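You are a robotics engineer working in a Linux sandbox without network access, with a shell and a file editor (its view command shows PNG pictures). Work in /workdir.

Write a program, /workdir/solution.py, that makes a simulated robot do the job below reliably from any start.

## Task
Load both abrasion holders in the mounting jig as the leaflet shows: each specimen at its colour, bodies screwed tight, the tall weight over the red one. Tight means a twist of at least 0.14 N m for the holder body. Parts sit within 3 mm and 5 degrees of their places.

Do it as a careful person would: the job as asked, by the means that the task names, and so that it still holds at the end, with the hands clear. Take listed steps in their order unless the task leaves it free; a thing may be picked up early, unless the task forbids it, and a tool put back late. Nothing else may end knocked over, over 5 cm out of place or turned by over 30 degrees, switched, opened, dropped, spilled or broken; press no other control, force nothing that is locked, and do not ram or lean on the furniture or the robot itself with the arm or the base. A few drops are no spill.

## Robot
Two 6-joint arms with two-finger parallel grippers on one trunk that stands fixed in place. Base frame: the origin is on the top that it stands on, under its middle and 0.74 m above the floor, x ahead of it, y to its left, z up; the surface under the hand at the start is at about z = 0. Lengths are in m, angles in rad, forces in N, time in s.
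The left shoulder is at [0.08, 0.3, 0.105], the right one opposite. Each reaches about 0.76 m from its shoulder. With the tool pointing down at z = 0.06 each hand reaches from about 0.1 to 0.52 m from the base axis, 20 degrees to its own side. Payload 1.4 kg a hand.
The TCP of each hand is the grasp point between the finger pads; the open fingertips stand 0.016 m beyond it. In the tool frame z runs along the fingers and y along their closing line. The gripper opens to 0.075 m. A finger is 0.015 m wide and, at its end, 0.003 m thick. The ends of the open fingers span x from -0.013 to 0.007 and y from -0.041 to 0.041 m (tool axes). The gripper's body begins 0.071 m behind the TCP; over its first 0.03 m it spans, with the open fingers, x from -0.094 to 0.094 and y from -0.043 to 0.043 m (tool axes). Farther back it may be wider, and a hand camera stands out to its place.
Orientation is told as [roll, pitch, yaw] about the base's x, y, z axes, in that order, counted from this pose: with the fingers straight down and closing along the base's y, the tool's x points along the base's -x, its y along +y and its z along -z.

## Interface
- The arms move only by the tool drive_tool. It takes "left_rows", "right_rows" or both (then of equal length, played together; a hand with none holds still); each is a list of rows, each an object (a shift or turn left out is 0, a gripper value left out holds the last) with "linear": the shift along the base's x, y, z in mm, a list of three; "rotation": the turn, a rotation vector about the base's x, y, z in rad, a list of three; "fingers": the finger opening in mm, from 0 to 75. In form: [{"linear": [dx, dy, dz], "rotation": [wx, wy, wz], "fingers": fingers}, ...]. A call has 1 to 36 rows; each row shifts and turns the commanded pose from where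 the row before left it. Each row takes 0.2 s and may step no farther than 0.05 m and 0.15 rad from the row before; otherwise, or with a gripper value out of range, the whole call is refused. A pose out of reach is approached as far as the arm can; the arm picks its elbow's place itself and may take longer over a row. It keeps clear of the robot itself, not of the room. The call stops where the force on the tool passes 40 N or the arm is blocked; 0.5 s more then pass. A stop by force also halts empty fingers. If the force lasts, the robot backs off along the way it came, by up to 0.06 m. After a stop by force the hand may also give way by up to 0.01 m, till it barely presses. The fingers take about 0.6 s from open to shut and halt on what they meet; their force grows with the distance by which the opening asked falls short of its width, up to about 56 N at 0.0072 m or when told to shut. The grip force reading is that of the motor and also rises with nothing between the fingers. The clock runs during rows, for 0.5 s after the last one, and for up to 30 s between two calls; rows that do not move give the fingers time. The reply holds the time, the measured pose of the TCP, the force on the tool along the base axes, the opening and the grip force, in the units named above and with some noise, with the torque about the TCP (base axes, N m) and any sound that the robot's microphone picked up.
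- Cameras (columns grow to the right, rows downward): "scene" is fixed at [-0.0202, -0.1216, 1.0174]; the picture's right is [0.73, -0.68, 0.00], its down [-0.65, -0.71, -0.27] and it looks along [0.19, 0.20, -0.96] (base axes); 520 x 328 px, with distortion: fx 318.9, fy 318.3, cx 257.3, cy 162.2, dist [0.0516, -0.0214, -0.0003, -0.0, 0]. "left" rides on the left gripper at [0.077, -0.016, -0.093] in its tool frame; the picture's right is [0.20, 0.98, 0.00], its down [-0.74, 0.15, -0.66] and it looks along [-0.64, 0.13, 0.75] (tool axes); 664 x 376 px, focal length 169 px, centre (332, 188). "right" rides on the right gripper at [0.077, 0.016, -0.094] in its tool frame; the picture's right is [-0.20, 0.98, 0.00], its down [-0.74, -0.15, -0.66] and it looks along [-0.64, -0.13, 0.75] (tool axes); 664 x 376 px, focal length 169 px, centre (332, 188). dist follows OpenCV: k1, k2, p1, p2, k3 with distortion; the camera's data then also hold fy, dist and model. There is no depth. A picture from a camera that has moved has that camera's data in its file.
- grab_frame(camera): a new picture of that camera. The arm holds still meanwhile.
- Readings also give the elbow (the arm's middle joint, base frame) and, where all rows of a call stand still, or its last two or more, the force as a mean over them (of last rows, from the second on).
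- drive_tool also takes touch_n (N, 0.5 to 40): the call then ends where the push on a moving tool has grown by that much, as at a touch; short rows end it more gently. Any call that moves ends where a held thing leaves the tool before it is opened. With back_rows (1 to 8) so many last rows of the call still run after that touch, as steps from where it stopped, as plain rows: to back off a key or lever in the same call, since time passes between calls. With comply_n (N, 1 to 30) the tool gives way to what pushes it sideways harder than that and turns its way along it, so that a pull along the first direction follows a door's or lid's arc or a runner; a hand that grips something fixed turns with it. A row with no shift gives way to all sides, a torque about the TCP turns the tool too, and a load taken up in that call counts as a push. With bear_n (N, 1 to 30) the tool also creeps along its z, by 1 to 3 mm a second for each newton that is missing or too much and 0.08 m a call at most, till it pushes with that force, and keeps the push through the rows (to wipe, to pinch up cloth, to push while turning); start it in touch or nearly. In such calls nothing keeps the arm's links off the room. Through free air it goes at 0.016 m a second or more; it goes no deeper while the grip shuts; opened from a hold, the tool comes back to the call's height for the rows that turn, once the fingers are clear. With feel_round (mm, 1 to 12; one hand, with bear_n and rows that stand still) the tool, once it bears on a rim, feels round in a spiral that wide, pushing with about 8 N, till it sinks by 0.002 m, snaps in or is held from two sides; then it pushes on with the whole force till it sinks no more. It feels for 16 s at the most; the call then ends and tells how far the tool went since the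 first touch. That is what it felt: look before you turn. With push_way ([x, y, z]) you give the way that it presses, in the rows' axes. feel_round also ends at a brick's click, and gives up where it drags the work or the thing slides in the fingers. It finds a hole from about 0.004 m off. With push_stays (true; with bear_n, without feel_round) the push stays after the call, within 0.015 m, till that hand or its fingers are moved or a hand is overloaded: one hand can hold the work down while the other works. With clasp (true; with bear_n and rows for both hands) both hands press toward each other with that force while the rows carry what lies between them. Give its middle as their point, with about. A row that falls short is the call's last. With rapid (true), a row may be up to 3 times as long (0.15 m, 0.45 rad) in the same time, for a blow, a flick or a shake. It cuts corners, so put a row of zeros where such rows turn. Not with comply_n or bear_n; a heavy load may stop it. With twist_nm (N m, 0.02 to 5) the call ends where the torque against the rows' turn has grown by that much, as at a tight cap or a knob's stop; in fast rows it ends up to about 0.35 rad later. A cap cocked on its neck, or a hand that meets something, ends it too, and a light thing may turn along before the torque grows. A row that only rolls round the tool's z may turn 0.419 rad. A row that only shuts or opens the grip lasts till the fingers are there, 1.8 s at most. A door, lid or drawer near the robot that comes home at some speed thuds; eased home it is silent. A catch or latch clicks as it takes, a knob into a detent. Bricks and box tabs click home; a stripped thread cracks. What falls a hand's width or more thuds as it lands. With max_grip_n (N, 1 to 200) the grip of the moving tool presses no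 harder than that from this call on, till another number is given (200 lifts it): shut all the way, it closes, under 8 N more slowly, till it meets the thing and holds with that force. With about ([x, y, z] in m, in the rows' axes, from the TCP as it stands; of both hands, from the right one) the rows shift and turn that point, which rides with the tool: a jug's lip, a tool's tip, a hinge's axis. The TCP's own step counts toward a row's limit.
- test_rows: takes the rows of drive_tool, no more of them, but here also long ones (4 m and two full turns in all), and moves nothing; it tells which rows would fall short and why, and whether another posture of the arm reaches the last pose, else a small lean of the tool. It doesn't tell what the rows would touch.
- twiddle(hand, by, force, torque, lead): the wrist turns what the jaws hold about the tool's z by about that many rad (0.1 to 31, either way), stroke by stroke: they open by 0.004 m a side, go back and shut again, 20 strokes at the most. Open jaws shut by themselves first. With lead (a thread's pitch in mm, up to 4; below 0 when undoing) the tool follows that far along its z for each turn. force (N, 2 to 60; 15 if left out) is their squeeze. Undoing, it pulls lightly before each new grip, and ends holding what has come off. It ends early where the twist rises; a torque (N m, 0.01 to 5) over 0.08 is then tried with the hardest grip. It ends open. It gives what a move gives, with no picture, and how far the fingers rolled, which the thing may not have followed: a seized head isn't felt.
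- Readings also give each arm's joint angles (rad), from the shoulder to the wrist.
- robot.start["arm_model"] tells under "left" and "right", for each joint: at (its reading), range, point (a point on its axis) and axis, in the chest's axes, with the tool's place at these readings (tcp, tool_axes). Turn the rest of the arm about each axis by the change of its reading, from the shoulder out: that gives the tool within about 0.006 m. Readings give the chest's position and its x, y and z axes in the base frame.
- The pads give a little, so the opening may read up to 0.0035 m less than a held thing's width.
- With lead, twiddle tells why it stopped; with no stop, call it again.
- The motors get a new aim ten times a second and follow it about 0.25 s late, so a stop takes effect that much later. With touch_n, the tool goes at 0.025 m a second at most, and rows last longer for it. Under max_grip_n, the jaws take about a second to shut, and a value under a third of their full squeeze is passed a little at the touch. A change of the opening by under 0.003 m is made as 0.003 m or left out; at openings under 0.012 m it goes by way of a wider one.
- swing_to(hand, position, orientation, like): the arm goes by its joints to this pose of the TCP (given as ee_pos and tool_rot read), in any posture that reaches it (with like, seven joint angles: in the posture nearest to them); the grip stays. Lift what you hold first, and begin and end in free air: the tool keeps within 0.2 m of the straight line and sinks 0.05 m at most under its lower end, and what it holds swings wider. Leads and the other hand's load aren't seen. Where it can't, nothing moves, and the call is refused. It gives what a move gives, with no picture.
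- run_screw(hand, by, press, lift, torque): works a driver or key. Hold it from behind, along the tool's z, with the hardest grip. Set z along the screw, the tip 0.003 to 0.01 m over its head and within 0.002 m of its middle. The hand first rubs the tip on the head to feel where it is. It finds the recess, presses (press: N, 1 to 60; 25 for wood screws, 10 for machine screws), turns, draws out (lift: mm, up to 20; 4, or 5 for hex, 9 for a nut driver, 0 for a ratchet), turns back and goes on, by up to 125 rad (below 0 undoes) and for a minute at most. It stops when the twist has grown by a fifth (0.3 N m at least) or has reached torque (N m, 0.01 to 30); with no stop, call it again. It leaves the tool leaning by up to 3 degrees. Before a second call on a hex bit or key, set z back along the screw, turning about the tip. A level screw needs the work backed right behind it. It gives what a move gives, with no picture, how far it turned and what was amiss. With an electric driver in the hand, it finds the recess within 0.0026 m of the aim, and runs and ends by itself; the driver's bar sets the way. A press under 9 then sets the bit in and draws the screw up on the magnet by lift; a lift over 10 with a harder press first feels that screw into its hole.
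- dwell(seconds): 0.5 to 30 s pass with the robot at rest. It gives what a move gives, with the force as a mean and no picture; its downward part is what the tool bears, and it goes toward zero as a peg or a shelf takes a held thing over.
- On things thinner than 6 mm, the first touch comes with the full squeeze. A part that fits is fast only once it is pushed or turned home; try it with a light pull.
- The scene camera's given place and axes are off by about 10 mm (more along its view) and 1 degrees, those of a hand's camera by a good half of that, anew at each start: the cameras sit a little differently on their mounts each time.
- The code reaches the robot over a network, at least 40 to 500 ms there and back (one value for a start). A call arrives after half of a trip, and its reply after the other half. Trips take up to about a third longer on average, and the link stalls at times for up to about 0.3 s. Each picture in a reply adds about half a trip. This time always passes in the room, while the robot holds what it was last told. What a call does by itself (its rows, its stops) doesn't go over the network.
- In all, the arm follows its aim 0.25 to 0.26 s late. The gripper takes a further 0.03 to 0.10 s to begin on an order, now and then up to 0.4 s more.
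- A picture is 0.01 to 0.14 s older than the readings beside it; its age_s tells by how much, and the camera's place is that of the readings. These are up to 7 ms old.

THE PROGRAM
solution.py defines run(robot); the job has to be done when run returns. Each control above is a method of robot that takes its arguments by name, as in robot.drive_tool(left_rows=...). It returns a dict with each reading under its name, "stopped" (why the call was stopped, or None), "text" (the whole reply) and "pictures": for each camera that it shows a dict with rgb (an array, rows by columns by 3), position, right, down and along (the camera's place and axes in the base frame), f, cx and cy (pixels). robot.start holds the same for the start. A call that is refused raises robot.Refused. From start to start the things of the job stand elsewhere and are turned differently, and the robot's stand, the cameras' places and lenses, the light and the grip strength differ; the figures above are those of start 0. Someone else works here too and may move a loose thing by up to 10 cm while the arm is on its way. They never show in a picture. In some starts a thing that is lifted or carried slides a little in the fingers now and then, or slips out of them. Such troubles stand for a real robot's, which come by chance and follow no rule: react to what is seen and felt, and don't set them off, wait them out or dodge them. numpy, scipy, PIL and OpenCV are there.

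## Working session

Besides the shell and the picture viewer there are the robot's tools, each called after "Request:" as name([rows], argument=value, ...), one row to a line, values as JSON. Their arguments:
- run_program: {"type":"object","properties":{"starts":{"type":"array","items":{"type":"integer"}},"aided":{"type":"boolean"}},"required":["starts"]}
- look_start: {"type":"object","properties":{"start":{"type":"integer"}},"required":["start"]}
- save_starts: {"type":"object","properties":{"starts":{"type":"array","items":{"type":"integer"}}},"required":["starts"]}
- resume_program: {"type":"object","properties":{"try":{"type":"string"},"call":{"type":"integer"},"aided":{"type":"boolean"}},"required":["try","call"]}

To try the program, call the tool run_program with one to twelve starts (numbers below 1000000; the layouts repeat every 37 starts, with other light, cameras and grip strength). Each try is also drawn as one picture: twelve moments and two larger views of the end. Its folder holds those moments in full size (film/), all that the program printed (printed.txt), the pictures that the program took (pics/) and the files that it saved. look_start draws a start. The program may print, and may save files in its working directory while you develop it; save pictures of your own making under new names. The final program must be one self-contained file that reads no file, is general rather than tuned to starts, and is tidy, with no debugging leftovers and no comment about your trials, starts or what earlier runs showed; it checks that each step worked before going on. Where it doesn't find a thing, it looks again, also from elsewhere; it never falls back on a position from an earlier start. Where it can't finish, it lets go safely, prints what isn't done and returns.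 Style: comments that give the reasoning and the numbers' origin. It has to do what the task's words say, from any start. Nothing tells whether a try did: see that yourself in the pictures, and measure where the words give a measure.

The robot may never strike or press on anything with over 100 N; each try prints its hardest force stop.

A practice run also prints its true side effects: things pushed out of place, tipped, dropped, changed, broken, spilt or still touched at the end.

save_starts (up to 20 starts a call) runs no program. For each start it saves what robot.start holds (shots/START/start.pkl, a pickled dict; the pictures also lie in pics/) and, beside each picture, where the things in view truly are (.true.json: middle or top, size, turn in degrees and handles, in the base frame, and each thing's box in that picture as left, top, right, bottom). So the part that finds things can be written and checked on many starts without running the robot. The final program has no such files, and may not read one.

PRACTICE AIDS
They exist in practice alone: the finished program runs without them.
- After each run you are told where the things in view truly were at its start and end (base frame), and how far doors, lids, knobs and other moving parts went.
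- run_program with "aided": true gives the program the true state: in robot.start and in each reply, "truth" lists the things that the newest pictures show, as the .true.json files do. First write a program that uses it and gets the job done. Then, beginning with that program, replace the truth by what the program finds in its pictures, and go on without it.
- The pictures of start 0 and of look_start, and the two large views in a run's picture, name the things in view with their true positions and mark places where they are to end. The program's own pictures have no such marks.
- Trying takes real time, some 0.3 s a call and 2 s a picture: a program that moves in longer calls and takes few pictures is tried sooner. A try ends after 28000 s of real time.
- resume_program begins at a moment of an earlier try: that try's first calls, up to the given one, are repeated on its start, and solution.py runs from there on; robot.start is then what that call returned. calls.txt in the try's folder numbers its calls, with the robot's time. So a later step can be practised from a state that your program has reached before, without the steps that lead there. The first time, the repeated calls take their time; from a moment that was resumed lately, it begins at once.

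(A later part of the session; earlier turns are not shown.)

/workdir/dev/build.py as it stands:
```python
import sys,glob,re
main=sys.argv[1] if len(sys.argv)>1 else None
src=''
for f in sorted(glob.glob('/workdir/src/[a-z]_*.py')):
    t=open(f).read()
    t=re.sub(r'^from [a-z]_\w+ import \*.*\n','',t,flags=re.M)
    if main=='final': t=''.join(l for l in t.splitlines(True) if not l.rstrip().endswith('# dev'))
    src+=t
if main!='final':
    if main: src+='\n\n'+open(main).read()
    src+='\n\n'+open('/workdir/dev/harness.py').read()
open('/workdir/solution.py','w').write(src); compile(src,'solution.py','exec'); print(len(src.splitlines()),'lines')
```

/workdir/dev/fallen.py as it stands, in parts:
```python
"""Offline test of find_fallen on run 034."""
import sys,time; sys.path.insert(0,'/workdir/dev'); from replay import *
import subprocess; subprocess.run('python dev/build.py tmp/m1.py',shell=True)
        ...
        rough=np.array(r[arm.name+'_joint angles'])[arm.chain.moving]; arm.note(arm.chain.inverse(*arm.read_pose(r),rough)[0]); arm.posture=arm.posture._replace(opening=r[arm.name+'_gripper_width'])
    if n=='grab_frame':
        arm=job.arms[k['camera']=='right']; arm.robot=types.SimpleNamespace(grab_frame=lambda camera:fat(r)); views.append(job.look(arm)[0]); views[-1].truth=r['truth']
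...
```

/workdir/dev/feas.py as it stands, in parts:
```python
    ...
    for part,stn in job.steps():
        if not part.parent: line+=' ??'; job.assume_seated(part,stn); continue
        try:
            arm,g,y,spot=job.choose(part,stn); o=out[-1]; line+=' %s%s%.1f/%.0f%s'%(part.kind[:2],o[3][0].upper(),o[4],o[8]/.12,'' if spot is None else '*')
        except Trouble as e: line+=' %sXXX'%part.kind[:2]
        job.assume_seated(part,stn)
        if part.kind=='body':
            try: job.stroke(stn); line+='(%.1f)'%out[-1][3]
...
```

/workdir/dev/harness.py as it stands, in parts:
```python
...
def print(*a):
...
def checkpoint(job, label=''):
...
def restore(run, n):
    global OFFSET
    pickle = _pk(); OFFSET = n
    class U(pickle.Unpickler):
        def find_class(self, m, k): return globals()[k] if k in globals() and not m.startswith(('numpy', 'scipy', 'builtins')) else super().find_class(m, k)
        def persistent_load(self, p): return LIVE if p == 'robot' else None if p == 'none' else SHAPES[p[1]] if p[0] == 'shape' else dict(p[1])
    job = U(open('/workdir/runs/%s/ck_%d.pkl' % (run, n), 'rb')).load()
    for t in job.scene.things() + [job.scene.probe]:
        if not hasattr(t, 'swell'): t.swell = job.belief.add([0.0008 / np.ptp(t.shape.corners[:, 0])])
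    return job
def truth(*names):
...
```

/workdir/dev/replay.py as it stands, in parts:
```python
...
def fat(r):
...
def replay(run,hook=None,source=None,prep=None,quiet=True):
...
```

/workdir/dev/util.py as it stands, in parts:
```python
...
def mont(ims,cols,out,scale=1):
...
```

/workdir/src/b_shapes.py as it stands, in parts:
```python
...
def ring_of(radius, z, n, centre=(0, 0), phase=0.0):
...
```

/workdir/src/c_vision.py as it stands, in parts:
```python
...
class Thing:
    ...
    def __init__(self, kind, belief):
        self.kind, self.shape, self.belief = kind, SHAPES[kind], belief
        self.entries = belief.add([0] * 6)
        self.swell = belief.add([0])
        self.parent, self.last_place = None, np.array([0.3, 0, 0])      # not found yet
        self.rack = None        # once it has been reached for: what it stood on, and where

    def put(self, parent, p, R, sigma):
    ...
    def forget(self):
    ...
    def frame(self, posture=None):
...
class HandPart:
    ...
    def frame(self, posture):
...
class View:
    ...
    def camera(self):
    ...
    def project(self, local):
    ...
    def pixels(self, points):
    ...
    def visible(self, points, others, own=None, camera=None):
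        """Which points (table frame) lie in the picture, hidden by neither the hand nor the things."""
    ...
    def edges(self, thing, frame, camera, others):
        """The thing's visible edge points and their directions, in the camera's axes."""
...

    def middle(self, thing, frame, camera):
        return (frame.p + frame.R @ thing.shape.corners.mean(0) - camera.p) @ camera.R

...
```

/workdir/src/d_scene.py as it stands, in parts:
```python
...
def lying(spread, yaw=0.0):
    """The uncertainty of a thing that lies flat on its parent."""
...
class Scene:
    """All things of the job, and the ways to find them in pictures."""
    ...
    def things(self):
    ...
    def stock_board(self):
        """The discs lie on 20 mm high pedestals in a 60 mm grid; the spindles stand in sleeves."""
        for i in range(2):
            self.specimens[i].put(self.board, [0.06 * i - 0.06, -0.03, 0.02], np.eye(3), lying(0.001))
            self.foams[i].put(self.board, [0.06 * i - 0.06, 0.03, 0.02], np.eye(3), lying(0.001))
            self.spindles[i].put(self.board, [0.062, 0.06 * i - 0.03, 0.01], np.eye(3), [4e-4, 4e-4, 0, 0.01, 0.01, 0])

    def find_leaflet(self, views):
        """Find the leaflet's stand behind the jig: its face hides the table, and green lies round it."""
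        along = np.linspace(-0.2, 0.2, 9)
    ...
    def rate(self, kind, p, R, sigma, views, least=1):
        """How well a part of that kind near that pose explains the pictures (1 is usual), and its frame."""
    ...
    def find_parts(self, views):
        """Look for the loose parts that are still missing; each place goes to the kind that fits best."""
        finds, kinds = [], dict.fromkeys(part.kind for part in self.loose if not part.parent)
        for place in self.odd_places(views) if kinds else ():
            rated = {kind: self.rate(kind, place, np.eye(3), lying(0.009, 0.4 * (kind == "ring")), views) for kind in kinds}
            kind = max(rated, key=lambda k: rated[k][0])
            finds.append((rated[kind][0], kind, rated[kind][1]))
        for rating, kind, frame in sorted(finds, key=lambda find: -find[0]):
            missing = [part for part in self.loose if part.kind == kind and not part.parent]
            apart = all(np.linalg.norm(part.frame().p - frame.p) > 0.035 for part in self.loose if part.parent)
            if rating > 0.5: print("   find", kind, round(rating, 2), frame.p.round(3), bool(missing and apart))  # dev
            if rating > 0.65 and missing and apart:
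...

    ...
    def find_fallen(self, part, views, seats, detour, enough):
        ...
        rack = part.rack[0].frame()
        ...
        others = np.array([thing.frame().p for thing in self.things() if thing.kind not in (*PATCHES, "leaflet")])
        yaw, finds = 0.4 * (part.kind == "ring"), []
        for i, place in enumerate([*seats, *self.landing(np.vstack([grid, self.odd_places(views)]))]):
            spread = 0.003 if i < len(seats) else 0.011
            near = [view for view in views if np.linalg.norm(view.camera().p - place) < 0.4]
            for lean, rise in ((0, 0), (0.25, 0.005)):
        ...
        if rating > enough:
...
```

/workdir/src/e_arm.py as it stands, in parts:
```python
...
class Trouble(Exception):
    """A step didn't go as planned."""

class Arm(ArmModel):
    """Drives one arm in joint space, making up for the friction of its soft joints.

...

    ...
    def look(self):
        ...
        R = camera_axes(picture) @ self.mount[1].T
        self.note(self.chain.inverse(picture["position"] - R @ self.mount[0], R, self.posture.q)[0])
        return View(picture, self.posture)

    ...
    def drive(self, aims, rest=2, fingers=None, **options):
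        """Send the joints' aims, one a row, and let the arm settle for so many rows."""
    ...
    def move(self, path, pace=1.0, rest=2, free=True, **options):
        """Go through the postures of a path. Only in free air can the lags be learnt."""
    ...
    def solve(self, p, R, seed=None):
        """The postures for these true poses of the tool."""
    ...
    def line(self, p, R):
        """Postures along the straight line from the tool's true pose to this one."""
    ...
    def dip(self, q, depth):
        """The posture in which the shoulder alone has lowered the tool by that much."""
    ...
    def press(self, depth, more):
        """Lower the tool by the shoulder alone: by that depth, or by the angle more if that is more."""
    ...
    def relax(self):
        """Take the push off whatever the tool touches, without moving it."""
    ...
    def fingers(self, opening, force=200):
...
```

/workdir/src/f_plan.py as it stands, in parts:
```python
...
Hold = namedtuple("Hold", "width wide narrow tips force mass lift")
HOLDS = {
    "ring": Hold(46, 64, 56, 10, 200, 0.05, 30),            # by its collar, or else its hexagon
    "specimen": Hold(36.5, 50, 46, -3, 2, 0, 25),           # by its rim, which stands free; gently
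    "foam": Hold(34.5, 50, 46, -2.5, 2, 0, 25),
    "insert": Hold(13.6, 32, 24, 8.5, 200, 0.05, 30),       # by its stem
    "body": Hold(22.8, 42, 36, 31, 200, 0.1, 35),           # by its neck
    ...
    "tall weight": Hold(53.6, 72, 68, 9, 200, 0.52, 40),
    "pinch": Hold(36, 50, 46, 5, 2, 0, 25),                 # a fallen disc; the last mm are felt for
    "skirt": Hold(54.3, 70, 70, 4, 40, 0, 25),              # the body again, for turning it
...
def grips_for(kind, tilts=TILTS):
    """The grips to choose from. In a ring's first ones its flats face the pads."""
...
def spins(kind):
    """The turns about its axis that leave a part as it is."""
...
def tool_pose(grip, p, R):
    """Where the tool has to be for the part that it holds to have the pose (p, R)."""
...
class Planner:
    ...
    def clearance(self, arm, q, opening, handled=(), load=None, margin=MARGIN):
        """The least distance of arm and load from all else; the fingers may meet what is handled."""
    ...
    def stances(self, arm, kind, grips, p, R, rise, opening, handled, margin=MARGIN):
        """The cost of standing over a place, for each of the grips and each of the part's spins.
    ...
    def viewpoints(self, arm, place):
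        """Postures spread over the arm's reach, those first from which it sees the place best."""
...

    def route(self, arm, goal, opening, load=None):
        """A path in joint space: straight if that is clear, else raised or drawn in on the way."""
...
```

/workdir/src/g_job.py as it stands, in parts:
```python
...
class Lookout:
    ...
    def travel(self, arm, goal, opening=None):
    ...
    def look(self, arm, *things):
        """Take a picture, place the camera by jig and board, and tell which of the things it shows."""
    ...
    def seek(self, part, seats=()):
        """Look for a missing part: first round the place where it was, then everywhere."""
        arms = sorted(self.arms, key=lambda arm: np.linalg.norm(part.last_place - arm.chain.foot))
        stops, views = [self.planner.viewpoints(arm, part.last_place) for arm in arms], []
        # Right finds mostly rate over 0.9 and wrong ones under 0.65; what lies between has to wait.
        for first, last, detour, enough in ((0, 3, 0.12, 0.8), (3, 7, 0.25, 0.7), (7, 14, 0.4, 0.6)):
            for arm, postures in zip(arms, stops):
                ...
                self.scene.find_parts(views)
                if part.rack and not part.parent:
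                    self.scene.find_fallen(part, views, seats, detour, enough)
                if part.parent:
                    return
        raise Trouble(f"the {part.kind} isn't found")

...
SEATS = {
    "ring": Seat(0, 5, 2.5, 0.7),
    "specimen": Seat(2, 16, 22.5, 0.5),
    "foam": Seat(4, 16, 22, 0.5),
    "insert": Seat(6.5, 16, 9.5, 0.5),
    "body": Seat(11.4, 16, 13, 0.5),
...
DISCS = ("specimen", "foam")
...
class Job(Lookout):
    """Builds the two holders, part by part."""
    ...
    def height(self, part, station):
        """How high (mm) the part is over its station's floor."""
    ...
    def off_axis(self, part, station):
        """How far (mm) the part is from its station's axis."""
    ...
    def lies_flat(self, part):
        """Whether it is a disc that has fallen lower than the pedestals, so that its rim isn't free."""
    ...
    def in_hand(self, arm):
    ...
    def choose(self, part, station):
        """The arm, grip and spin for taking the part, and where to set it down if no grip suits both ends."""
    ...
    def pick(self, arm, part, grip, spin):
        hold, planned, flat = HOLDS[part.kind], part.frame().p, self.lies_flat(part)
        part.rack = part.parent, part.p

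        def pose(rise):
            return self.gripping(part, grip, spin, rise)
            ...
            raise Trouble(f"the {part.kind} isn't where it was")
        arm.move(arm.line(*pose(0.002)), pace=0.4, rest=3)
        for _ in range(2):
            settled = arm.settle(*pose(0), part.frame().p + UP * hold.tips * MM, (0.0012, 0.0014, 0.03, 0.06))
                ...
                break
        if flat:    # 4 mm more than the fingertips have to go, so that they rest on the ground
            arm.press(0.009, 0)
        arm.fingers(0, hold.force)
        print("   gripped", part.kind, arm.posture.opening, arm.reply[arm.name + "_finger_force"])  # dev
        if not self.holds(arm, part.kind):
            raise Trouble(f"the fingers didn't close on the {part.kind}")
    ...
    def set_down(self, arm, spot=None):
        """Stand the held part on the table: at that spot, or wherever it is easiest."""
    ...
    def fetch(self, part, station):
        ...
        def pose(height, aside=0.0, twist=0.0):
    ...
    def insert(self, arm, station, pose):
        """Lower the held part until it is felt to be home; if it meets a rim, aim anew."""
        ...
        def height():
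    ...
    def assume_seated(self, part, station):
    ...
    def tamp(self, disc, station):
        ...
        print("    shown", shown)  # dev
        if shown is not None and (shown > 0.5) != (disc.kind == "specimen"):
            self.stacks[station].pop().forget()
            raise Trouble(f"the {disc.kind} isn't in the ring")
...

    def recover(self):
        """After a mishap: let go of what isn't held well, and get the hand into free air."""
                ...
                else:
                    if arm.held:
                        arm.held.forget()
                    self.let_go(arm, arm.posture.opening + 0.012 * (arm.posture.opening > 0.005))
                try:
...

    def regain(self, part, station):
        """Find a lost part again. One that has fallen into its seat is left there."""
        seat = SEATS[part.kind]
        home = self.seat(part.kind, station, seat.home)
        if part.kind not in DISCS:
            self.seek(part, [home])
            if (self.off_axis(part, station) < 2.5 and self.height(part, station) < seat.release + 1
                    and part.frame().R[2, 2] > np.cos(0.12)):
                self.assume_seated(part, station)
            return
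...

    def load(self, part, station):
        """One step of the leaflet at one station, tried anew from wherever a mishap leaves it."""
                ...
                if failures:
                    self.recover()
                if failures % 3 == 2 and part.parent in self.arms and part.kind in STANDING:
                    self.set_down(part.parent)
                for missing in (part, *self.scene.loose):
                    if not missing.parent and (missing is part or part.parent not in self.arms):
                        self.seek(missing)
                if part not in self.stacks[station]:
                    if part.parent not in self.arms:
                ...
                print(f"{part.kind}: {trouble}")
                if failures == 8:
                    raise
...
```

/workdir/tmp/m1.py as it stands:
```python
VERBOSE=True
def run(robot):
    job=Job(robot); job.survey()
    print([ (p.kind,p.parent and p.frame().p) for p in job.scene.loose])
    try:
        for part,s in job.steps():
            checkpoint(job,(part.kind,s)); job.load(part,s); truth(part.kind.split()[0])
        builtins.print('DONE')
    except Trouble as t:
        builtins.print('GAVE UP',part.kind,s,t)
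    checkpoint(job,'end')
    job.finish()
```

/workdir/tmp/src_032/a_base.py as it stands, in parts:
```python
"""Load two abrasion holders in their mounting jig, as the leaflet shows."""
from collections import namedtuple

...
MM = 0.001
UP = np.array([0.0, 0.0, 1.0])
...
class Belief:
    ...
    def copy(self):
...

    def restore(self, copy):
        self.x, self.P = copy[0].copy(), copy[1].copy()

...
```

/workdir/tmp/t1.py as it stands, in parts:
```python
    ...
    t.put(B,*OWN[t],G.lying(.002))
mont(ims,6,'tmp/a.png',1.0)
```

```bash
cd /workdir && grep -h -A1 'shown' runs/032*/out.txt runs/024*/out.txt | grep shown | awk '{printf "%s ",$2}'; echo; grep -h tamped runs/032*/out.txt runs/024*/out.txt | awk '{printf "%s%s ",substr($2,1,1),$3}'; python - <<'E'
p='src/g_job.py'; s=open(p).read()
a=s.index('    def regain(self'); b=s.index('    def load(self')
s=s[:a]+'''    def regain(self, part, station):
        """Find a lost part again. One that has fallen home into its seat is left there."""
        seat = SEATS[part.kind]
        self.seek(part, [] if part.kind in DISCS else [self.seat(part.kind, station, seat.home)])
        if (self.off_axis(part, station) < 2.5 and self.height(part, station) < seat.release + 1
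                and part.frame().R[2, 2] > np.cos(0.12)):
            self.assume_seated(part, station)

'''+s[b:]
s=s.replace("    def recover(self):","    def recover(self, station):").replace("self.recover()","self.recover(station)")
s=s.replace('''                    if arm.held:
                        arm.held.forget()
''','''                    if arm.held and arm.held.kind in DISCS and self.off_axis(arm.held, station) < 30:
                        self.assume_seated(arm.held, station)       # tamping it will tell
                    elif arm.held:
                        arm.held.forget()
''')
s=s.replace('''                for missing in (part, *self.scene.loose):
                    if not missing.parent and (missing is part or part.parent not in self.arms):
                        self.seek(missing)
''','''                if not part.parent:
                    self.regain(part, station)
                for missing in self.scene.loose:
                    if not missing.parent and part.parent not in self.arms:
                        self.seek(missing)
''')
s=s.replace('''        if shown is not None and (shown > 0.5) != (disc.kind == "specimen"):
''','''        if shown is None:
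            raise Trouble("the ring's bore isn't in view")
        if (shown > 0.5) != (disc.kind == "specimen"):
''')
open(p,'w').write(s)
E
```

```text
1.0 1.0 0.0 0.0 1.0 1.0 0.0 0.0 1.0 1.0 0.0 0.0 1.0 1.0 0.0 0.0 1.0 1.0 0.0 0.0 1.0 1.0 0.0 0.0 1.0 1.0 0.0 0.0 1.0 1.0 0.0 0.0 1.0 1.0 0.0 0.0 1.0 1.0 0.0 0.0 
s5.262 s5.042 f7.762 f8.303 s5.59 s6.458 f8.912 f8.474 s4.286 s4.181 f6.531 f6.512 s5.035 s5.217 f7.521 f7.286 s5.571 s5.875 f8.036 f8.245 s4.951 s6.502 f8.102 f8.535 s5.183 s5.096 f8.466 f7.517 s6.227 s6.405 f9.211 f9.001 s5.735 s6.352 f8.413 f8.57 s5.581 s5.628 f8.625 f8.931 
```

```bash
cd /workdir && sed -i "s/        if not hasattr(t, 'swell'): .*/        if not hasattr(t, 'rack'): t.rack = None/; s/    for t in job.scene.things() + \[job.scene.probe\]:/    for t in job.scene.things() + job.scene.loose:/" dev/harness.py && cat > tmp/m5.py <<'E'
VERBOSE=True
def run(robot):
    job = restore('034_start11', 379); S = job.scene
    for arm in job.arms: arm.reply = robot.start
    S.foams[0].put(S.board, [-.06, .03, .02], np.eye(3), lying(.001))
    S.loose[4].put(job.belief, [.347, -.291, 0], np.eye(3), lying(.002)); S.forget_gone = lambda v: []
    S.spindles[0].put(S.board, [.062, -.03, .01], np.eye(3), lying(.001)); S.spindles[1].put(job.belief, [.2, -.203, 0], np.eye(3), lying(.002))
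    S.specimens[1].put(job.belief, [.25, .091, .02], np.eye(3), lying(.002)); S.foams[1].put(job.belief, [.256, .139, .009], np.eye(3), lying(.002))
    del S.forget_gone
    ins = S.loose[2]; ins.rack = job.belief, np.array([.542, -.093, 0]); ins.forget()
    try:
        for _ in range(3):
            try:
                if not ins.parent: job.regain(ins, 0)
                checkpoint(job, 'found'); job.fetch(ins, 0); truth('insert'); job.set_down(ins.parent); truth('insert'); break
            except Trouble as t: print('trouble', t); job.recover(0)
        for part, p, st in ((S.specimens[0], [-.06, -.03, .02], 0), (S.foams[1], [0, .03, .02], 0)):
            checkpoint(job, part.kind); part.rack = S.board, np.array(p); part.forget(); job.load(part, st); truth(part.kind)
    except Trouble as t: print('GAVE UP', t)
    checkpoint(job, 'end')
E
python dev/build.py tmp/m5.py
```

```text
2151 lines
```

Request:
resume_program(try="034_start11", call=379, aided=true)

```text
start 11: the program ran to its end; ended at 2722 s after 704 calls; force stops 0; side effects: none; picture: runs/035_start11/film.png
truly, at the start (base frame, m): holder ring middle [0.106, 0.17, 0.008], turned 158.0 degrees; blue specimen disc middle [0.223, 0.149, 0.021], turned -57.0 degrees; foam disc middle [0.274, 0.181, 0.022], turned -57.0 degrees; holder insert middle [0.621, -0.24, 0.01], turned 69.0 degrees; holder spindle middle [0.289, 0.046, 0.058], turned -57.0 degrees; low loading weight middle [0.462, -0.045, 0.01], turned -146.0 degrees; holder ring middle [0.247, -0.153, 0.008], turned -142.0 degrees; red specimen disc middle [0.256, 0.098, 0.021], turned -57.0 degrees; foam disc middle [0.306, 0.131, 0.022], turned -57.0 degrees; holder insert middle [0.551, -0.093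, 0.01], turned -162.0 degrees; holder spindle middle [0.34, 0.078, 0.058], turned -57.0 degrees; tall loading weight middle [0.58, -0.164, 0.016], turned -50.0 degrees; holder body middle [0.413, -0.266, 0.024], turned 23.0 degrees; holder body middle [0.479, -0.403, 0.024], turned -91.0 degrees; specimen board middle [0.281, 0.114, 0.017], turned -57.0 degrees; leaflet middle [0.567, 0.102, 0.133], turned -44.0 degrees
truly, at the end (base frame, m): holder ring middle [0.336, -0.067, 0.02], turned 76.0 degrees; blue specimen disc middle [0.251, 0.28, 0.001], turned 15.0 degrees; foam disc middle [0.274, 0.181, 0.022], turned -61.0 degrees; holder insert middle [0.621, -0.24, 0.01], turned 69.0 degrees; holder spindle middle [0.291, 0.044, 0.058], turned -55.0 degrees; low loading weight middle [0.462, -0.045, 0.01], turned -146.0 degrees; holder ring middle [0.414, -0.145, 0.02], turned -165.0 degrees; red specimen disc middle [0.26, 0.089, 0.021], turned -58.0 degrees; foam disc middle [0.265, 0.138, 0.012], turned -59.0 degrees; holder insert middle [0.345, -0.069, 0.038], turned -148.0 degrees; holder spindle middle [0.213, -0.204, 0.048], turned -103.0 degrees; tall loading weight middle [0.58, -0.164, 0.016], turned -50.0 degrees; holder body middle [0.43, -0.142, 0.048], turned 46.0 degrees; holder body middle [0.479, -0.403, 0.024], turned -91.0 degrees; specimen board middle [0.282, 0.113, 0.017], turned -57.0 degrees
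truly, parts that move: iron heat dial turns from 0 (shut) to 270 (open) degrees: 0 at the start, 0 to 0 on the way, 0 at the end
calls 704 pictures 187 real 3000s cpu 1611s
```

```bash
cd /workdir && grep -v -e settle -e ' fit ' -e 'TRUE.*board' runs/035_start11/out.txt | cut -c1-150 | uniq | head -90
```

```text
      WIDE 0 board 1.22 117 0.4
   find insert 0.67 [0.241 0.275 0.   ] True
   find insert 0.64 [ 0.608 -0.24   0.   ] False
== ck 388 found
trouble no arm can take the insert to its place
== ck 392 found
trouble no arm can take the insert to its place
== ck 396 found
trouble no arm can take the insert to its place
== ck 400 specimen
   find body 0.51 [ 0.567 -0.16   0.   ] False
   find body 0.88 [ 0.465 -0.4    0.   ] False
   find body 0.87 [ 0.466 -0.402  0.   ] False
   fallen specimen 0.49 0.25 [0.378 0.113 0.018] 36
   fallen specimen 0.62 0.25 [ 0.456 -0.023  0.037] 39
   fallen specimen 0.5 0.25 [ 0.46  -0.393  0.037] 20
   fallen specimen 0.5 0.25 [ 0.459 -0.393  0.038] 20
   fallen specimen 0.5 0.25 [ 0.46  -0.393  0.037] 20
   fallen specimen 0.48 0 [ 0.436 -0.044  0.02 ] 0
specimen: the specimen isn't found
   fallen specimen 0.72 0.25 [ 0.471 -0.028  0.037] 37
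   fallen specimen 0.49 0 [ 0.436 -0.044  0.02 ] 0
specimen: the specimen isn't found
   fallen specimen 0.5 0.25 [ 0.46  -0.392  0.037] 19
   fallen specimen 0.53 0.25 [ 0.46  -0.392  0.038] 20
   fallen specimen 0.53 0.25 [ 0.461 -0.392  0.036] 19
   fallen specimen 0.51 0.25 [0.376 0.115 0.018] 37
specimen: the specimen isn't found
   find body 0.93 [ 0.466 -0.4    0.   ] False
   find body 0.88 [ 0.466 -0.402  0.   ] False
   fallen specimen 0.49 0.25 [ 0.458 -0.392  0.04 ] 21
   fallen specimen 0.47 0 [ 0.546 -0.178 -0.   ] 0
   fallen specimen 0.49 0.25 [ 0.458 -0.391  0.039] 21
   fallen specimen 0.48 0.25 [ 0.459 -0.392  0.038] 20
specimen: the specimen isn't found
   find body 0.92 [ 0.466 -0.399  0.   ] False
   find body 0.91 [ 0.466 -0.401  0.   ] False
   fallen specimen 0.45 0 [0.199 0.15  0.009] 0
   fallen specimen 0.53 0.25 [ 0.46  -0.392  0.038] 20
   fallen specimen 0.45 0 [0.199 0.15  0.009] 0
   fallen specimen 0.49 0 [ 0.436 -0.044  0.02 ] 0
   fallen specimen 0.52 0.25 [ 0.46  -0.392  0.037] 19
specimen: the specimen isn't found
   fallen specimen 0.47 0 [ 0.436 -0.044  0.02 ] 0
specimen: the specimen isn't found
   find body 0.92 [ 0.464 -0.399  0.   ] False
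   find body 0.93 [ 0.465 -0.4    0.   ] False
   fallen specimen 0.5 0.25 [ 0.46  -0.392  0.038] 19
   fallen specimen 0.5 0.25 [ 0.46  -0.392  0.038] 20
specimen: the specimen isn't found
GAVE UP the specimen isn't found
== ck 1083 end
```

```bash
cd /workdir && python - <<'E'
p='src/d_scene.py'; s=open(p).read()
s=s.replace('''        """Look for the loose parts that are still missing; each place goes to the kind that fits best."""
        finds, kinds = [], dict.fromkeys(part.kind for part in self.loose if not part.parent)
''','''        """Look for the untouched parts that are missing; each place goes to the kind that fits best."""
        wanted = [part for part in self.loose if not part.parent and not part.rack]
        finds, kinds = [], dict.fromkeys(part.kind for part in wanted)
''')
s=s.replace("missing = [part for part in self.loose if part.kind == kind and not part.parent]","missing = [part for part in wanted if part.kind == kind and not part.parent]")
open(p,'w').write(s)
p='src/c_vision.py'; s=open(p).read()
s=s.replace("# once it has been reached for: what it stood on, and where","# once the fingers have been at it: what it stood on, and where")
open(p,'w').write(s)
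p='src/e_arm.py'; s=open(p).read()
s=s.replace('''class Arm(ArmModel):''','''class Lost(Trouble):
    """A part isn't seen from anywhere, so trying again is of no use."""


class Arm(ArmModel):''')
open(p,'w').write(s)
p='src/g_job.py'; s=open(p).read()
s=s.replace('''        part.rack = part.parent, part.p
''','')
s=s.replace('''        arm.move(arm.line(*pose(0.002)), pace=0.4, rest=3)
        for _ in range(2):''','''        part.rack = part.parent, part.p
        arm.move(arm.line(*pose(0.002)), pace=0.4, rest=3)
        for _ in range(2):''')
s=s.replace('''raise Trouble(f"the {part.kind} isn't found")''','''raise Lost(f"the {part.kind} isn't found")''')
s=s.replace("if failures == 8:","if failures == 8 or isinstance(trouble, Lost):")
s=s.replace('''                if part.rack and not part.parent:
''','''                if not part.parent and (part.rack or part not in self.scene.loose):
''')
open(p,'w').write(s)
E
grep -n "rack" src/*.py
```

```text
src/c_vision.py:14:        self.rack = None        # once the fingers have been at it: what it stood on, and where
src/d_scene.py:230:        wanted = [part for part in self.loose if not part.parent and not part.rack]
src/d_scene.py:252:        rack = part.rack[0].frame()
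src/d_scene.py:253:        seats = [rack.p + rack.R @ part.rack[1], *seats]
src/g_job.py:130:                if not part.parent and (part.rack or part not in self.scene.loose):
src/g_job.py:291:        part.rack = part.parent, part.p
```

```bash
cd /workdir && python - <<'E'
p='src/g_job.py'; s=open(p).read()
s=s.replace("if not part.parent and (part.rack or part not in self.scene.loose):","if part.rack and not part.parent:")
open(p,'w').write(s)
p='src/c_vision.py'; s=open(p).read()
s=s.replace("# once the fingers have been at it: what it stood on, and where","# what it is or was taken from, and where it stood on that")
open(p,'w').write(s)
p='src/d_scene.py'; s=open(p).read()
s=s.replace('''[4e-4, 4e-4, 0, 0.01, 0.01, 0])
''','''[4e-4, 4e-4, 0, 0.01, 0.01, 0])
        for part in (*self.specimens, *self.foams, *self.spindles):
            part.rack = self.board, part.p
''')
s=s.replace('"""Look for the untouched parts that are missing;','"""Look for the missing parts that no hand has had yet;')
open(p,'w').write(s)
E
cat > tmp/slip.py <<'E'
# dev: induced slips.  SLIPS = {(kind, station): 'lift' | 'hover' | share of the way}
SLIPS = {}
def _slip(job, arm):
    print('  ** SLIP', arm.held.kind, arm.held.frame().p)
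    arm.drive([arm.aim], rest=2, fingers=arm.posture.opening + 0.008); arm.fingers(0, 20)
_watch, _travel, _load = Job.watch, Job.travel, Job.load
def load_(self, part, station):
    global PENDING; PENDING = [SLIPS.pop((part.kind, station), None), 0]; _load(self, part, station)
def watch_(self, arm, *o):
    PENDING[1] += 1
    if PENDING[0] == ['lift', 'hover', 'line', 0][min(PENDING[1] - 1, 3)]: PENDING[0] = None; _slip(self, arm); arm.look(); truth(arm.held.kind.split()[0])
    return _watch(self, arm, *o)
def travel_(self, arm, goal, opening=None):
    if arm.held and isinstance(PENDING[0], float):
        q = arm.posture.q + PENDING[0] * (goal - arm.posture.q); PENDING[0] = None
        while self.planner.clearance(arm, q, 0.06, load=arm.held.shape.corners[::3] @ arm.held.R.T + arm.held.p) < 0.02: q = arm.dip(q, -0.005)
        _travel(self, arm, q); _slip(self, arm); arm.look(); truth(arm.held.kind.split()[0])
    _travel(self, arm, goal, opening)
PENDING = [None, 0]
Job.load, Job.watch, Job.travel = load_, watch_, travel_
E
cat > dev/resume.sh <<'E'
# resume.sh run n count 'extra code'
cd /workdir; (cat tmp/slip.py tmp/m3.py; echo "RESUME=('$1',$2,'''$4'''); COUNT=$3") > tmp/m4.py; python dev/build.py tmp/m4.py
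E
sh dev/resume.sh 032_start11 131 6 'SLIPS.update({("specimen",0):0.35,("specimen",1):"hover",("foam",0):0.75,("foam",1):"lift",("insert",0):"hover",("insert",1):0.8})'
```

```text
2181 lines
```

Request:
resume_program(try="032_start11", call=131, aided=true)

```text
start 11: the program ran to its end; ended at 347 s after 77 calls; force stops 0; side effects: none; picture: runs/036_start11/film.png
truly, at the start (base frame, m): holder ring middle [0.106, 0.17, 0.008], turned 158.0 degrees; blue specimen disc middle [0.223, 0.149, 0.021], turned -57.0 degrees; foam disc middle [0.274, 0.181, 0.022], turned -57.0 degrees; holder insert middle [0.621, -0.24, 0.01], turned 69.0 degrees; holder spindle middle [0.289, 0.046, 0.058], turned -57.0 degrees; low loading weight middle [0.462, -0.045, 0.01], turned -146.0 degrees; holder ring middle [0.247, -0.153, 0.008], turned -142.0 degrees; red specimen disc middle [0.256, 0.098, 0.021], turned -57.0 degrees; foam disc middle [0.306, 0.131, 0.022], turned -57.0 degrees; holder insert middle [0.551, -0.093, 0.01], turned -162.0 degrees; holder spindle middle [0.34, 0.078, 0.058], turned -57.0 degrees; tall loading weight middle [0.58, -0.164, 0.016], turned -50.0 degrees; holder body middle [0.413, -0.266, 0.024], turned 23.0 degrees; holder body middle [0.479, -0.403, 0.024], turned -91.0 degrees; specimen board middle [0.281, 0.114, 0.017], turned -57.0 degrees; leaflet middle [0.567, 0.102, 0.133], turned -44.0 degrees
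truly, at the end (base frame, m): holder ring middle [0.336, -0.067, 0.02], turned 76.0 degrees; blue specimen disc middle [0.276, 0.075, 0.017], turned 111.0 degrees; foam disc middle [0.274, 0.181, 0.022], turned -57.0 degrees; holder insert middle [0.621, -0.24, 0.01], turned 69.0 degrees; holder spindle middle [0.289, 0.046, 0.058], turned -57.0 degrees; low loading weight middle [0.462, -0.045, 0.01], turned -146.0 degrees; holder ring middle [0.413, -0.145, 0.02], turned -165.0 degrees; red specimen disc middle [0.255, 0.099, 0.021], turned -57.0 degrees; foam disc middle [0.306, 0.131, 0.022], turned -57.0 degrees; holder insert middle [0.551, -0.093, 0.01], turned -162.0 degrees; holder spindle middle [0.34, 0.078, 0.058], turned -57.0 degrees; tall loading weight middle [0.58, -0.164, 0.016], turned -50.0 degrees; holder body middle [0.413, -0.266, 0.024], turned 23.0 degrees; holder body middle [0.479, -0.403, 0.024], turned -91.0 degrees
GAVE UP specimen 0 no arm can take the specimen to its place
calls 77 pictures 14 real 124s cpu 41s
```

```bash
cd /workdir && grep -v -e settle -e ' fit ' -e 'TRUE.*board' runs/036_start11/out.txt | cut -c1-150 | uniq | head -40; python - <<'E'
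import sys; sys.path.insert(0,'dev')
from replay import *
st,log=load('036_start11')
fr=[r for n,k,r in log if n=='grab_frame']
ims=[]
for r in fr[-6:]:
    P=list(fat(r)['pictures'].values())[0]; d=np.subtract([.276,.075,.017],P['position']); l=np.array([d@P['right'],d@P['down'],d@P['along']]); u=(l[:2]/l[2]*P['f']+[P['cx'],P['cy']]).astype(int).clip(0,[663,375]); h=50
    ims.append(cv2.resize(np.pad(P['rgb'],((h,h),(h,h),(0,0)))[u[1]:u[1]+2*h,u[0]:u[0]+2*h][::-1,::-1],None,fx=2.2,fy=2.2,interpolation=cv2.INTER_CUBIC))
mont(ims,6,'tmp/a.png',1.0)
E
```

```text
== ck 131 ('specimen', 0)
  choose specimen 0 left 0.67 take 0.634 tilt 0.12 0 0.008 None
   gripped specimen 0.036 6.3
  ** SLIP specimen [0.267 0.068 0.125]
      TRUE blue specimen disc {'centre': [0.276, 0.075, 0.017], 'yaw': 111.0, 'tilt': 159, 'foot_top_z': [0.008, 0.027]}
      TRUE red specimen disc {'centre': [0.255, 0.099, 0.021], 'yaw': -57.0, 'tilt': 0, 'foot_top_z': [0.02, 0.022]}
specimen: the specimen has slipped out of the fingers
    shown 0.0
specimen: the specimen isn't in the ring
   fallen specimen 0.68 0.25 [0.273 0.11  0.018] 39
   fallen specimen 0.68 0.25 [0.275 0.118 0.012] 38
   fallen specimen 0.48 0.25 [0.213 0.15  0.029] 37
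   fallen specimen 0.47 0 [ 0.24 -0.03  0.  ] 0
   fallen specimen 0.46 0 [0.18  0.15  0.008] 0
   fallen specimen 0.8 0.25 [0.265 0.075 0.016] 21
   fallen specimen 0.47 0 [ 0.441 -0.035  0.02 ] 0
   fallen specimen 0.45 0.25 [ 0.047  0.201 -0.   ] 34
specimen: no arm can take the specimen to its place
== ck 208 end
```

View /workdir/tmp/a.png

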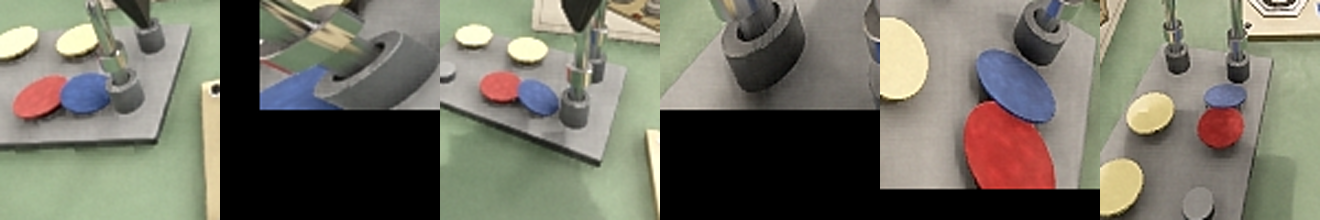

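```bash
cd /workdir && cat >> tmp/slip.py <<'E'
def drop_at(job, part, place, st=0):
    arm, grip, spin, _ = job.choose(part, st); job.pick(arm, part, grip, spin); place = np.array(place)
    c = job.planner.stances(arm, part.kind, tuple(g[None] for g in job.in_hand(arm)), place, np.eye(3), 0.002, HOLDS[part.kind].wide * MM, [])[0]
    job.travel(arm, arm.solve(*tool_pose(job.in_hand(arm), place, spins(part.kind)[c.argmin()]))); _slip(job, arm); job.recover(st)
E
sh dev/resume.sh 032_start11 131 6 'drop_at(job,S.specimens[0],[.24,.28,.04]); SLIPS.update({("specimen",1):"hover",("foam",0):0.85,("foam",1):"lift",("insert",0):"hover",("insert",1):0.8})'
```

```text
2185 lines
```

Request:
resume_program(try="032_start11", call=131, aided=true)

```text
start 11: the program ran to its end; ended at 751 s after 295 calls; force stops 0; side effects: none; picture: runs/037_start11/film.png
truly, at the start (base frame, m): holder ring middle [0.106, 0.17, 0.008], turned 158.0 degrees; blue specimen disc middle [0.223, 0.149, 0.021], turned -57.0 degrees; foam disc middle [0.274, 0.181, 0.022], turned -57.0 degrees; holder insert middle [0.621, -0.24, 0.01], turned 69.0 degrees; holder spindle middle [0.289, 0.046, 0.058], turned -57.0 degrees; low loading weight middle [0.462, -0.045, 0.01], turned -146.0 degrees; holder ring middle [0.247, -0.153, 0.008], turned -142.0 degrees; red specimen disc middle [0.256, 0.098, 0.021], turned -57.0 degrees; foam disc middle [0.306, 0.131, 0.022], turned -57.0 degrees; holder insert middle [0.551, -0.093, 0.01], turned -162.0 degrees; holder spindle middle [0.34, 0.078, 0.058], turned -57.0 degrees; tall loading weight middle [0.58, -0.164, 0.016], turned -50.0 degrees; holder body middle [0.413, -0.266, 0.024], turned 23.0 degrees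; holder body middle [0.479, -0.403, 0.024], turned -91.0 degrees; specimen board middle [0.281, 0.114, 0.017], turned -57.0 degrees; leaflet middle [0.567, 0.102, 0.133], turned -44.0 degrees
truly, at the end (base frame, m): holder ring middle [0.336, -0.067, 0.02], turned 76.0 degrees; blue specimen disc middle [0.335, -0.067, 0.015], turned -94.0 degrees; foam disc middle [0.341, -0.031, 0.022], turned -86.0 degrees; holder insert middle [0.621, -0.24, 0.01], turned 69.0 degrees; holder spindle middle [0.289, 0.046, 0.058], turned -57.0 degrees; low loading weight middle [0.462, -0.045, 0.01], turned -146.0 degrees; holder ring middle [0.413, -0.145, 0.02], turned -165.0 degrees; red specimen disc middle [0.413, -0.146, 0.015], turned -104.0 degrees; foam disc middle [0.306, 0.131, 0.022], turned -57.0 degrees; holder insert middle [0.551, -0.093, 0.01], turned -162.0 degrees; holder spindle middle [0.34, 0.078, 0.058], turned -57.0 degrees; tall loading weight middle [0.58, -0.164, 0.016], turned -50.0 degrees; holder body middle [0.413, -0.266, 0.024], turned 23.0 degrees; holder body middle [0.479, -0.403, 0.024], turned -91.0 degrees; iron middle [0.566, 0.778, 0.215], turned -135.0 degrees; iron heat dial middle [0.555, 0.767, 0.218], turned to 0.0 degrees (shut 0.0, open 270.0)
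truly, parts that move: iron heat dial turns from 0 (shut) to 270 (open) degrees: 0 at the start, 0 to 0 on the way, 0 at the end
GAVE UP foam 0 the foam isn't found
calls 295 pictures 77 real 635s cpu 257s
```

```bash
cd /workdir && grep -v -e settle -e ' fit ' -e 'TRUE.*board' runs/037_start11/out.txt | cut -c1-150 | uniq | head -60; python - <<'E'
import sys; sys.path.insert(0,'dev')
from replay import *
st,log=load('037_start11')
fr=[r for n,k,r in log if n=='grab_frame'][-28:]
c=[]
for r in fr:
    P=list(r['pictures'].values())[0]; d=np.subtract([.341,-.031,.022],P['position']); l=np.array([d@P['right'],d@P['down'],d@P['along']]); u=(l[:2]/l[2]*P['f']+[P['cx'],P['cy']]).astype(int)
    if l[2]>0 and 20<u[0]<640 and 10<u[1]<330: c.append((np.linalg.norm(d),u,r))
ims=[]
for d,u,r in sorted(c,key=lambda x:x[0])[:6]:
    h=45; P=list(fat(r)['pictures'].values())[0]; print(round(d,2),u)
    ims.append(cv2.resize(np.pad(P['rgb'],((h,h),(h,h),(0,0)))[u[1]:u[1]+2*h,u[0]:u[0]+2*h][::-1,::-1],None,fx=2.4,fy=2.4,interpolation=cv2.INTER_CUBIC))
mont(ims,6,'tmp/a.png',1.0)
E
```

```text
  choose specimen 0 left 0.67 take 0.634 tilt 0.12 0 0.008 None
   gripped specimen 0.036 6.2
  ** SLIP specimen [0.242 0.278 0.042]
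== ck 156 ('specimen', 0)
   fallen specimen 1.3 0 [ 0.241  0.281 -0.   ] 0
  choose specimen 0 left 1.465 take 1.435 tilt -0.36 0 0.008 None
   gripped specimen 0.047 4.7
specimen: the fingers didn't close on the specimen
  choose specimen 0 left 1.731 take 1.702 tilt -0.36 0 0.008 None
   gripped specimen 0.045 3.0
specimen: the fingers didn't close on the specimen
  choose specimen 0 left 1.778 take 1.748 tilt -0.36 0 0.008 None
   gripped specimen 0.042 3.2
specimen: the fingers didn't close on the specimen
  choose specimen 0 left 1.844 take 1.814 tilt -0.36 0 0.008 None
   gripped specimen 0.036 6.8
specimen: the left arm was stopped: stopped in row 4 (left hand): the held thing left the tool; the commanded pose is now the measured one
   fallen specimen 1.29 0 [ 0.245  0.28  -0.   ] 0
  choose specimen 0 left 1.728 take 1.698 tilt -0.36 0 0.008 None
   gripped specimen 0.036 6.0
    placed specimen True 2.0 0.0
    shown 1.0
    tamped specimen 5.92
      TRUE blue specimen disc {'centre': [0.335, -0.067, 0.015], 'yaw': -94.0, 'tilt': 0, 'foot_top_z': [0.014, 0.016]}
      TRUE red specimen disc {'centre': [0.256, 0.098, 0.021], 'yaw': -57.0, 'tilt': 0, 'foot_top_z': [0.02, 0.022]}
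== ck 287 ('specimen', 1)
  choose specimen 1 right 0.669 take 0.639 tilt 0.12 0 0.008 None
   gripped specimen 0.037 3.3
  ** SLIP specimen [ 0.403 -0.144  0.042]
      TRUE blue specimen disc {'centre': [0.335, -0.067, 0.015], 'yaw': -94.0, 'tilt': 0, 'foot_top_z': [0.014, 0.016]}
      TRUE red specimen disc {'centre': [0.413, -0.146, 0.015], 'yaw': -104.0, 'tilt': 0, 'foot_top_z': [0.014, 0.016]}
specimen: the specimen has slipped out of the fingers
    shown 1.0
    tamped specimen 5.433
      TRUE blue specimen disc {'centre': [0.335, -0.067, 0.015], 'yaw': -94.0, 'tilt': 0, 'foot_top_z': [0.014, 0.016]}
      TRUE red specimen disc {'centre': [0.413, -0.146, 0.015], 'yaw': -104.0, 'tilt': 0, 'foot_top_z': [0.014, 0.016]}
== ck 325 ('foam', 0)
  choose foam 0 left 0.584 take 0.548 tilt 0.12 0 0.008 None
   gripped foam 0.035 1.8
  ** SLIP foam [ 0.331 -0.031  0.057]
      TRUE foam disc {'centre': [0.341, -0.031, 0.022], 'yaw': -86.0, 'tilt': 29, 'foot_top_z': [0.011, 0.034]}
      TRUE foam disc {'centre': [0.306, 0.131, 0.022], 'yaw': -57.0, 'tilt': 0, 'foot_top_z': [0.02, 0.023]}
foam: the foam has slipped out of the fingers
    shown 1.0
foam: the foam isn't in the ring
   fallen foam 0.5 0.25 [ 0.39  -0.255  0.039] 21
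   fallen foam 0.48 0.25 [ 0.427 -0.059  0.012] 22
   fallen foam 0.48 0 [0.42 0.   0.  ] 0
   fallen foam 0.47 0 [0.21  0.12  0.008] 0
   fallen foam 0.51 0.25 [ 0.395 -0.255  0.03 ] 21
   fallen foam 0.46 0 [0.21  0.12  0.008] 0
   fallen foam 0.51 0 [ 0.465 -0.39   0.023] 0
   fallen foam 0.47 0 [ 0.441 -0.03   0.02 ] 0
   fallen foam 0.45 0 [0.21  0.12  0.009] 0
   fallen foam 0.49 0 [ 0.467 -0.39   0.022] 0
   fallen foam 0.47 0 [ 0.441 -0.03   0.02 ] 0
   fallen foam 0.46 0 [0.21  0.12  0.008] 0
   fallen foam 0.49 0 [ 0.467 -0.39   0.022] 0
   fallen foam 0.47 0 [ 0.441 -0.03   0.02 ] 0
   fallen foam 0.46 0 [0.21  0.12  0.008] 0
0.15 [388 137]
0.16 [349 136]
0.18 [510 111]
0.27 [385  94]
0.3 [195 231]
0.3 [195 231]
```

View /workdir/tmp/a.png

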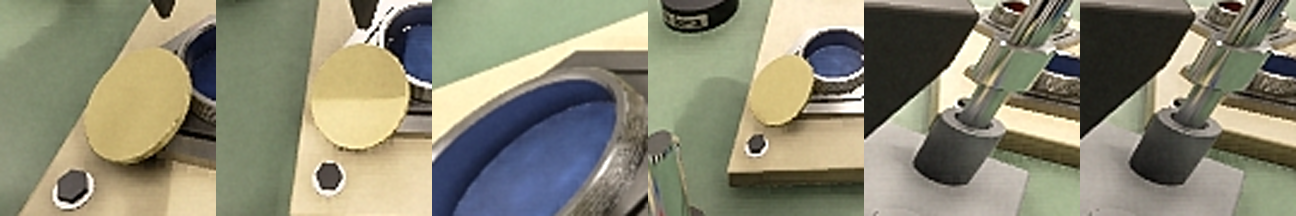

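```bash
cd /workdir && cat > tmp/t2.py <<'E'
import sys; sys.path.insert(0,'/workdir/dev'); from replay import *
TRUE=np.array([.332,-.031,.0205]); ims=[]
def prep(G):
    old=G.Scene.find_fallen
    def ff(S,part,views,seats,detour,enough):
        if part.kind!='foam': return old(S,part,views,seats,detour,enough)
        G.V=list(views); G.S=S; G.PART=part
    G.Scene.find_fallen=ff
G=replay('037_start11',prep=prep); S=G.S
print(len(G.V))
pickle.dump(None,open('/dev/null','wb'))
for v in G.V:
    c=v.camera(); d=np.linalg.norm(c.p-TRUE); vis=v.visible(G.ring_of(.025,.02,8)+TRUE,S.things()).sum()
    if d<.42:
        r,f=S.rate('foam',TRUE,np.eye(3),[.011,.011,.006,.25,.25,0],[v])
        print(v.arm.name,v.posture.q.round(2),round(d,2),v.pixels(TRUE[None])[0].round(),vis,round(r,2),f.p,round(np.degrees(np.arccos(f.R[2,2]))))
E
python tmp/t2.py 2>&1 | tail -30
```

```text
GAVE UP foam 0 the foam isn't found
18
right [ 0.75 -0.11  1.7   1.17  1.55 -0.  ] 0.29 [341. 135.] 8 1.15 [ 0.327 -0.064  0.023] 3
right [ 0.25 -0.1   1.69  1.18  1.58  0.  ] 0.31 [491.  78.] 8 0.0 [ 0.332 -0.031  0.021] 0
right [ 1.25 -0.11  1.67  1.17  1.57 -0.01] 0.32 [218. 121.] 8 1.18 [ 0.325 -0.064  0.026] 0
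left [1.01 0.09 1.56 0.95 1.55 0.  ] 0.26 [373. 101.] 8 1.0 [ 0.323 -0.059  0.031] 0
left [ 0.5  -0.11  1.67  1.17  1.58 -0.01] 0.35 [229. 120.] 7 0.85 [ 0.323 -0.056  0.031] 2
right [-0.25  0.09  1.58  0.94  1.57 -0.  ] 0.38 [10002. -7978.] 0 0.0 [ 0.332 -0.031  0.021] 0
```

```bash
cd /workdir && python - <<'E'
p='src/c_vision.py'; s=open(p).read()
s=s.replace('''    def middle(self, thing, frame, camera):''','''    def without(self, things):
        """A copy in which the edges of these things are wiped out, so that they pass for no other's."""
        self.ways(0)
        view = copy.copy(self)
        view.layers = {0: self.layers[0].copy()}
        for thing in things:
            points, ways = self.edges(thing, thing.frame(self.posture), self.camera(), things)
            ends = self.project(np.stack([points - 0.004 * ways, points + 0.004 * ways], 1))
            cv2.polylines(view.layers[0], ends.round().astype(np.int32), False, (0, 0), 2)
        return view

    def middle(self, thing, frame, camera):''')
open(p,'w').write(s)
p='src/a_base.py'; s=open(p).read()
s=s.replace("from collections import namedtuple","import copy\nfrom collections import namedtuple")
s=s.replace('''    def restore(self, copy):
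        self.x, self.P = copy[0].copy(), copy[1].copy()''','''    def restore(self, saved):
        self.x, self.P = saved[0].copy(), saved[1].copy()''')
open(p,'w').write(s)
p='src/d_scene.py'; s=open(p).read()
s=s.replace('''        yaw, finds = 0.4 * (part.kind == "ring"), []
''','''        wiped = [view.without(self.things()) for view in views]
        yaw, finds = 0.4 * (part.kind == "ring"), []
''')
s=s.replace('''            spread = 0.003 if i < len(seats) else 0.011
            near = [view for view in views if np''','''            spread, pictures = (0.003, views) if i < len(seats) else (0.011, wiped)
            near = [view for view in pictures if np''')
open(p,'w').write(s)
p='src/f_plan.py'; s=open(p).read()
s=s.replace('''Hold(36, 50, 46, 5, 2, 0, 25),                 # a fallen disc; the last mm are felt for''','''Hold(36, 50, 46, 5, 5, 0, 25),                 # a fallen disc: the fingers scrape the ground''')
s=s.replace('''    def route(self, arm''','''    def close_ups(self, arm, place):
        """Up to three postures with the fingertips at a place, turned at least 45 degrees from each other."""
        grips, chosen = grips_for("tamp"), []
        cost = self.stances(arm, "tamp", grips, place, np.eye(3), 0, 0.075, [])
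        while len(chosen) < 3 and cost.min() < 2:
            g, k = np.unravel_index(cost.argmin(), cost.shape)
            chosen.append(arm.solve(*tool_pose((grips[0][g], grips[1][g]), place, spins("tamp")[k])))
            cost[:, np.arange(k - 2, k + 3) % cost.shape[1]] = np.inf
        return chosen

    def route(self, arm''')
open(p,'w').write(s)
p='src/g_job.py'; s=open(p).read()
s=s.replace('''        stops, views = [self.planner.viewpoints(arm, part.last_place) for arm in arms], []
''','''        over = part.last_place + (part.shape.corners[:, 2].max() + 0.06) * UP      # clear of it, even on a ring
        stops, views = [self.planner.close_ups(arm, over) + self.planner.viewpoints(arm, part.last_place) for arm in arms], []
''')
s=s.replace("((0, 3, 0.12, 0.8), (3, 7, 0.25, 0.7), (7, 14, 0.4, 0.6))","((0, 4, 0.12, 0.8), (4, 8, 0.25, 0.7), (8, None, 0.4, 0.6))")
s=s.replace('''        hold, planned, flat = HOLDS[part.kind], part.frame().p, self.lies_flat(part)
''','''        hold, planned, flat = HOLDS[part.kind], part.frame().p, self.lies_flat(part)
''')
s=s.replace('''        if flat:    # 4 mm more than the fingertips have to go, so that they rest on the ground
            arm.press(0.009, 0)
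        arm.fingers(0, hold.force)
''','''        if flat:    # 4 mm more than the fingertips have to go, so that they rest on the ground
            arm.press(0.009, 0)
            arm.relax()
        arm.fingers(0, (HOLDS["pinch"] if flat else hold).force)
''')
open(p,'w').write(s)
E
grep -n "== ck" runs/037_start11/out.txt; grep -n "SLIP foam" -B3 runs/037_start11/out.txt | cut -c1-80 | head; python - <<'E'
import sys; sys.path.insert(0,'/workdir/dev')
from replay import *
st,log=load('037_start11')
print([(i+131,n[:5],round(r['left_gripper_width']*1000)) for i,(n,k,r) in enumerate(log) if 205<i<235 and n=='drive_tool'])
E
```

```text
19:== ck 156 ('specimen', 0)
127:== ck 287 ('specimen', 1)
161:== ck 325 ('foam', 0)
225:== ck 426 end
182-      fit jig 0.98 229 1.1
183-      fit board 1.17 117 0.8
184-      fit foam 0.81 39 2.7
185:  ** SLIP foam [ 0.331 -0.031  0.057]
[(339, 'drive', 35), (340, 'drive', 35), (343, 'drive', 35), (344, 'drive', 42), (345, 'drive', 0), (348, 'drive', 0), (349, 'drive', 0), (350, 'drive', 0), (351, 'drive', 0), (354, 'drive', 46), (356, 'drive', 46), (357, 'drive', 58), (358, 'drive', 58), (361, 'drive', 58), (363, 'drive', 58)]
```

```bash
cd /workdir && sed -i "s/        if not hasattr(t, 'rack'): t.rack = None/        if not hasattr(t, 'rack'): t.rack = (t.parent, t.p) if t.parent is job.scene.board else None/" dev/harness.py && sh dev/resume.sh 032_start11 226 4 'SLIPS.update({("foam",0):0.85,("foam",1):"lift",("insert",0):"hover",("insert",1):0.8})'
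```

```text
2210 lines
```

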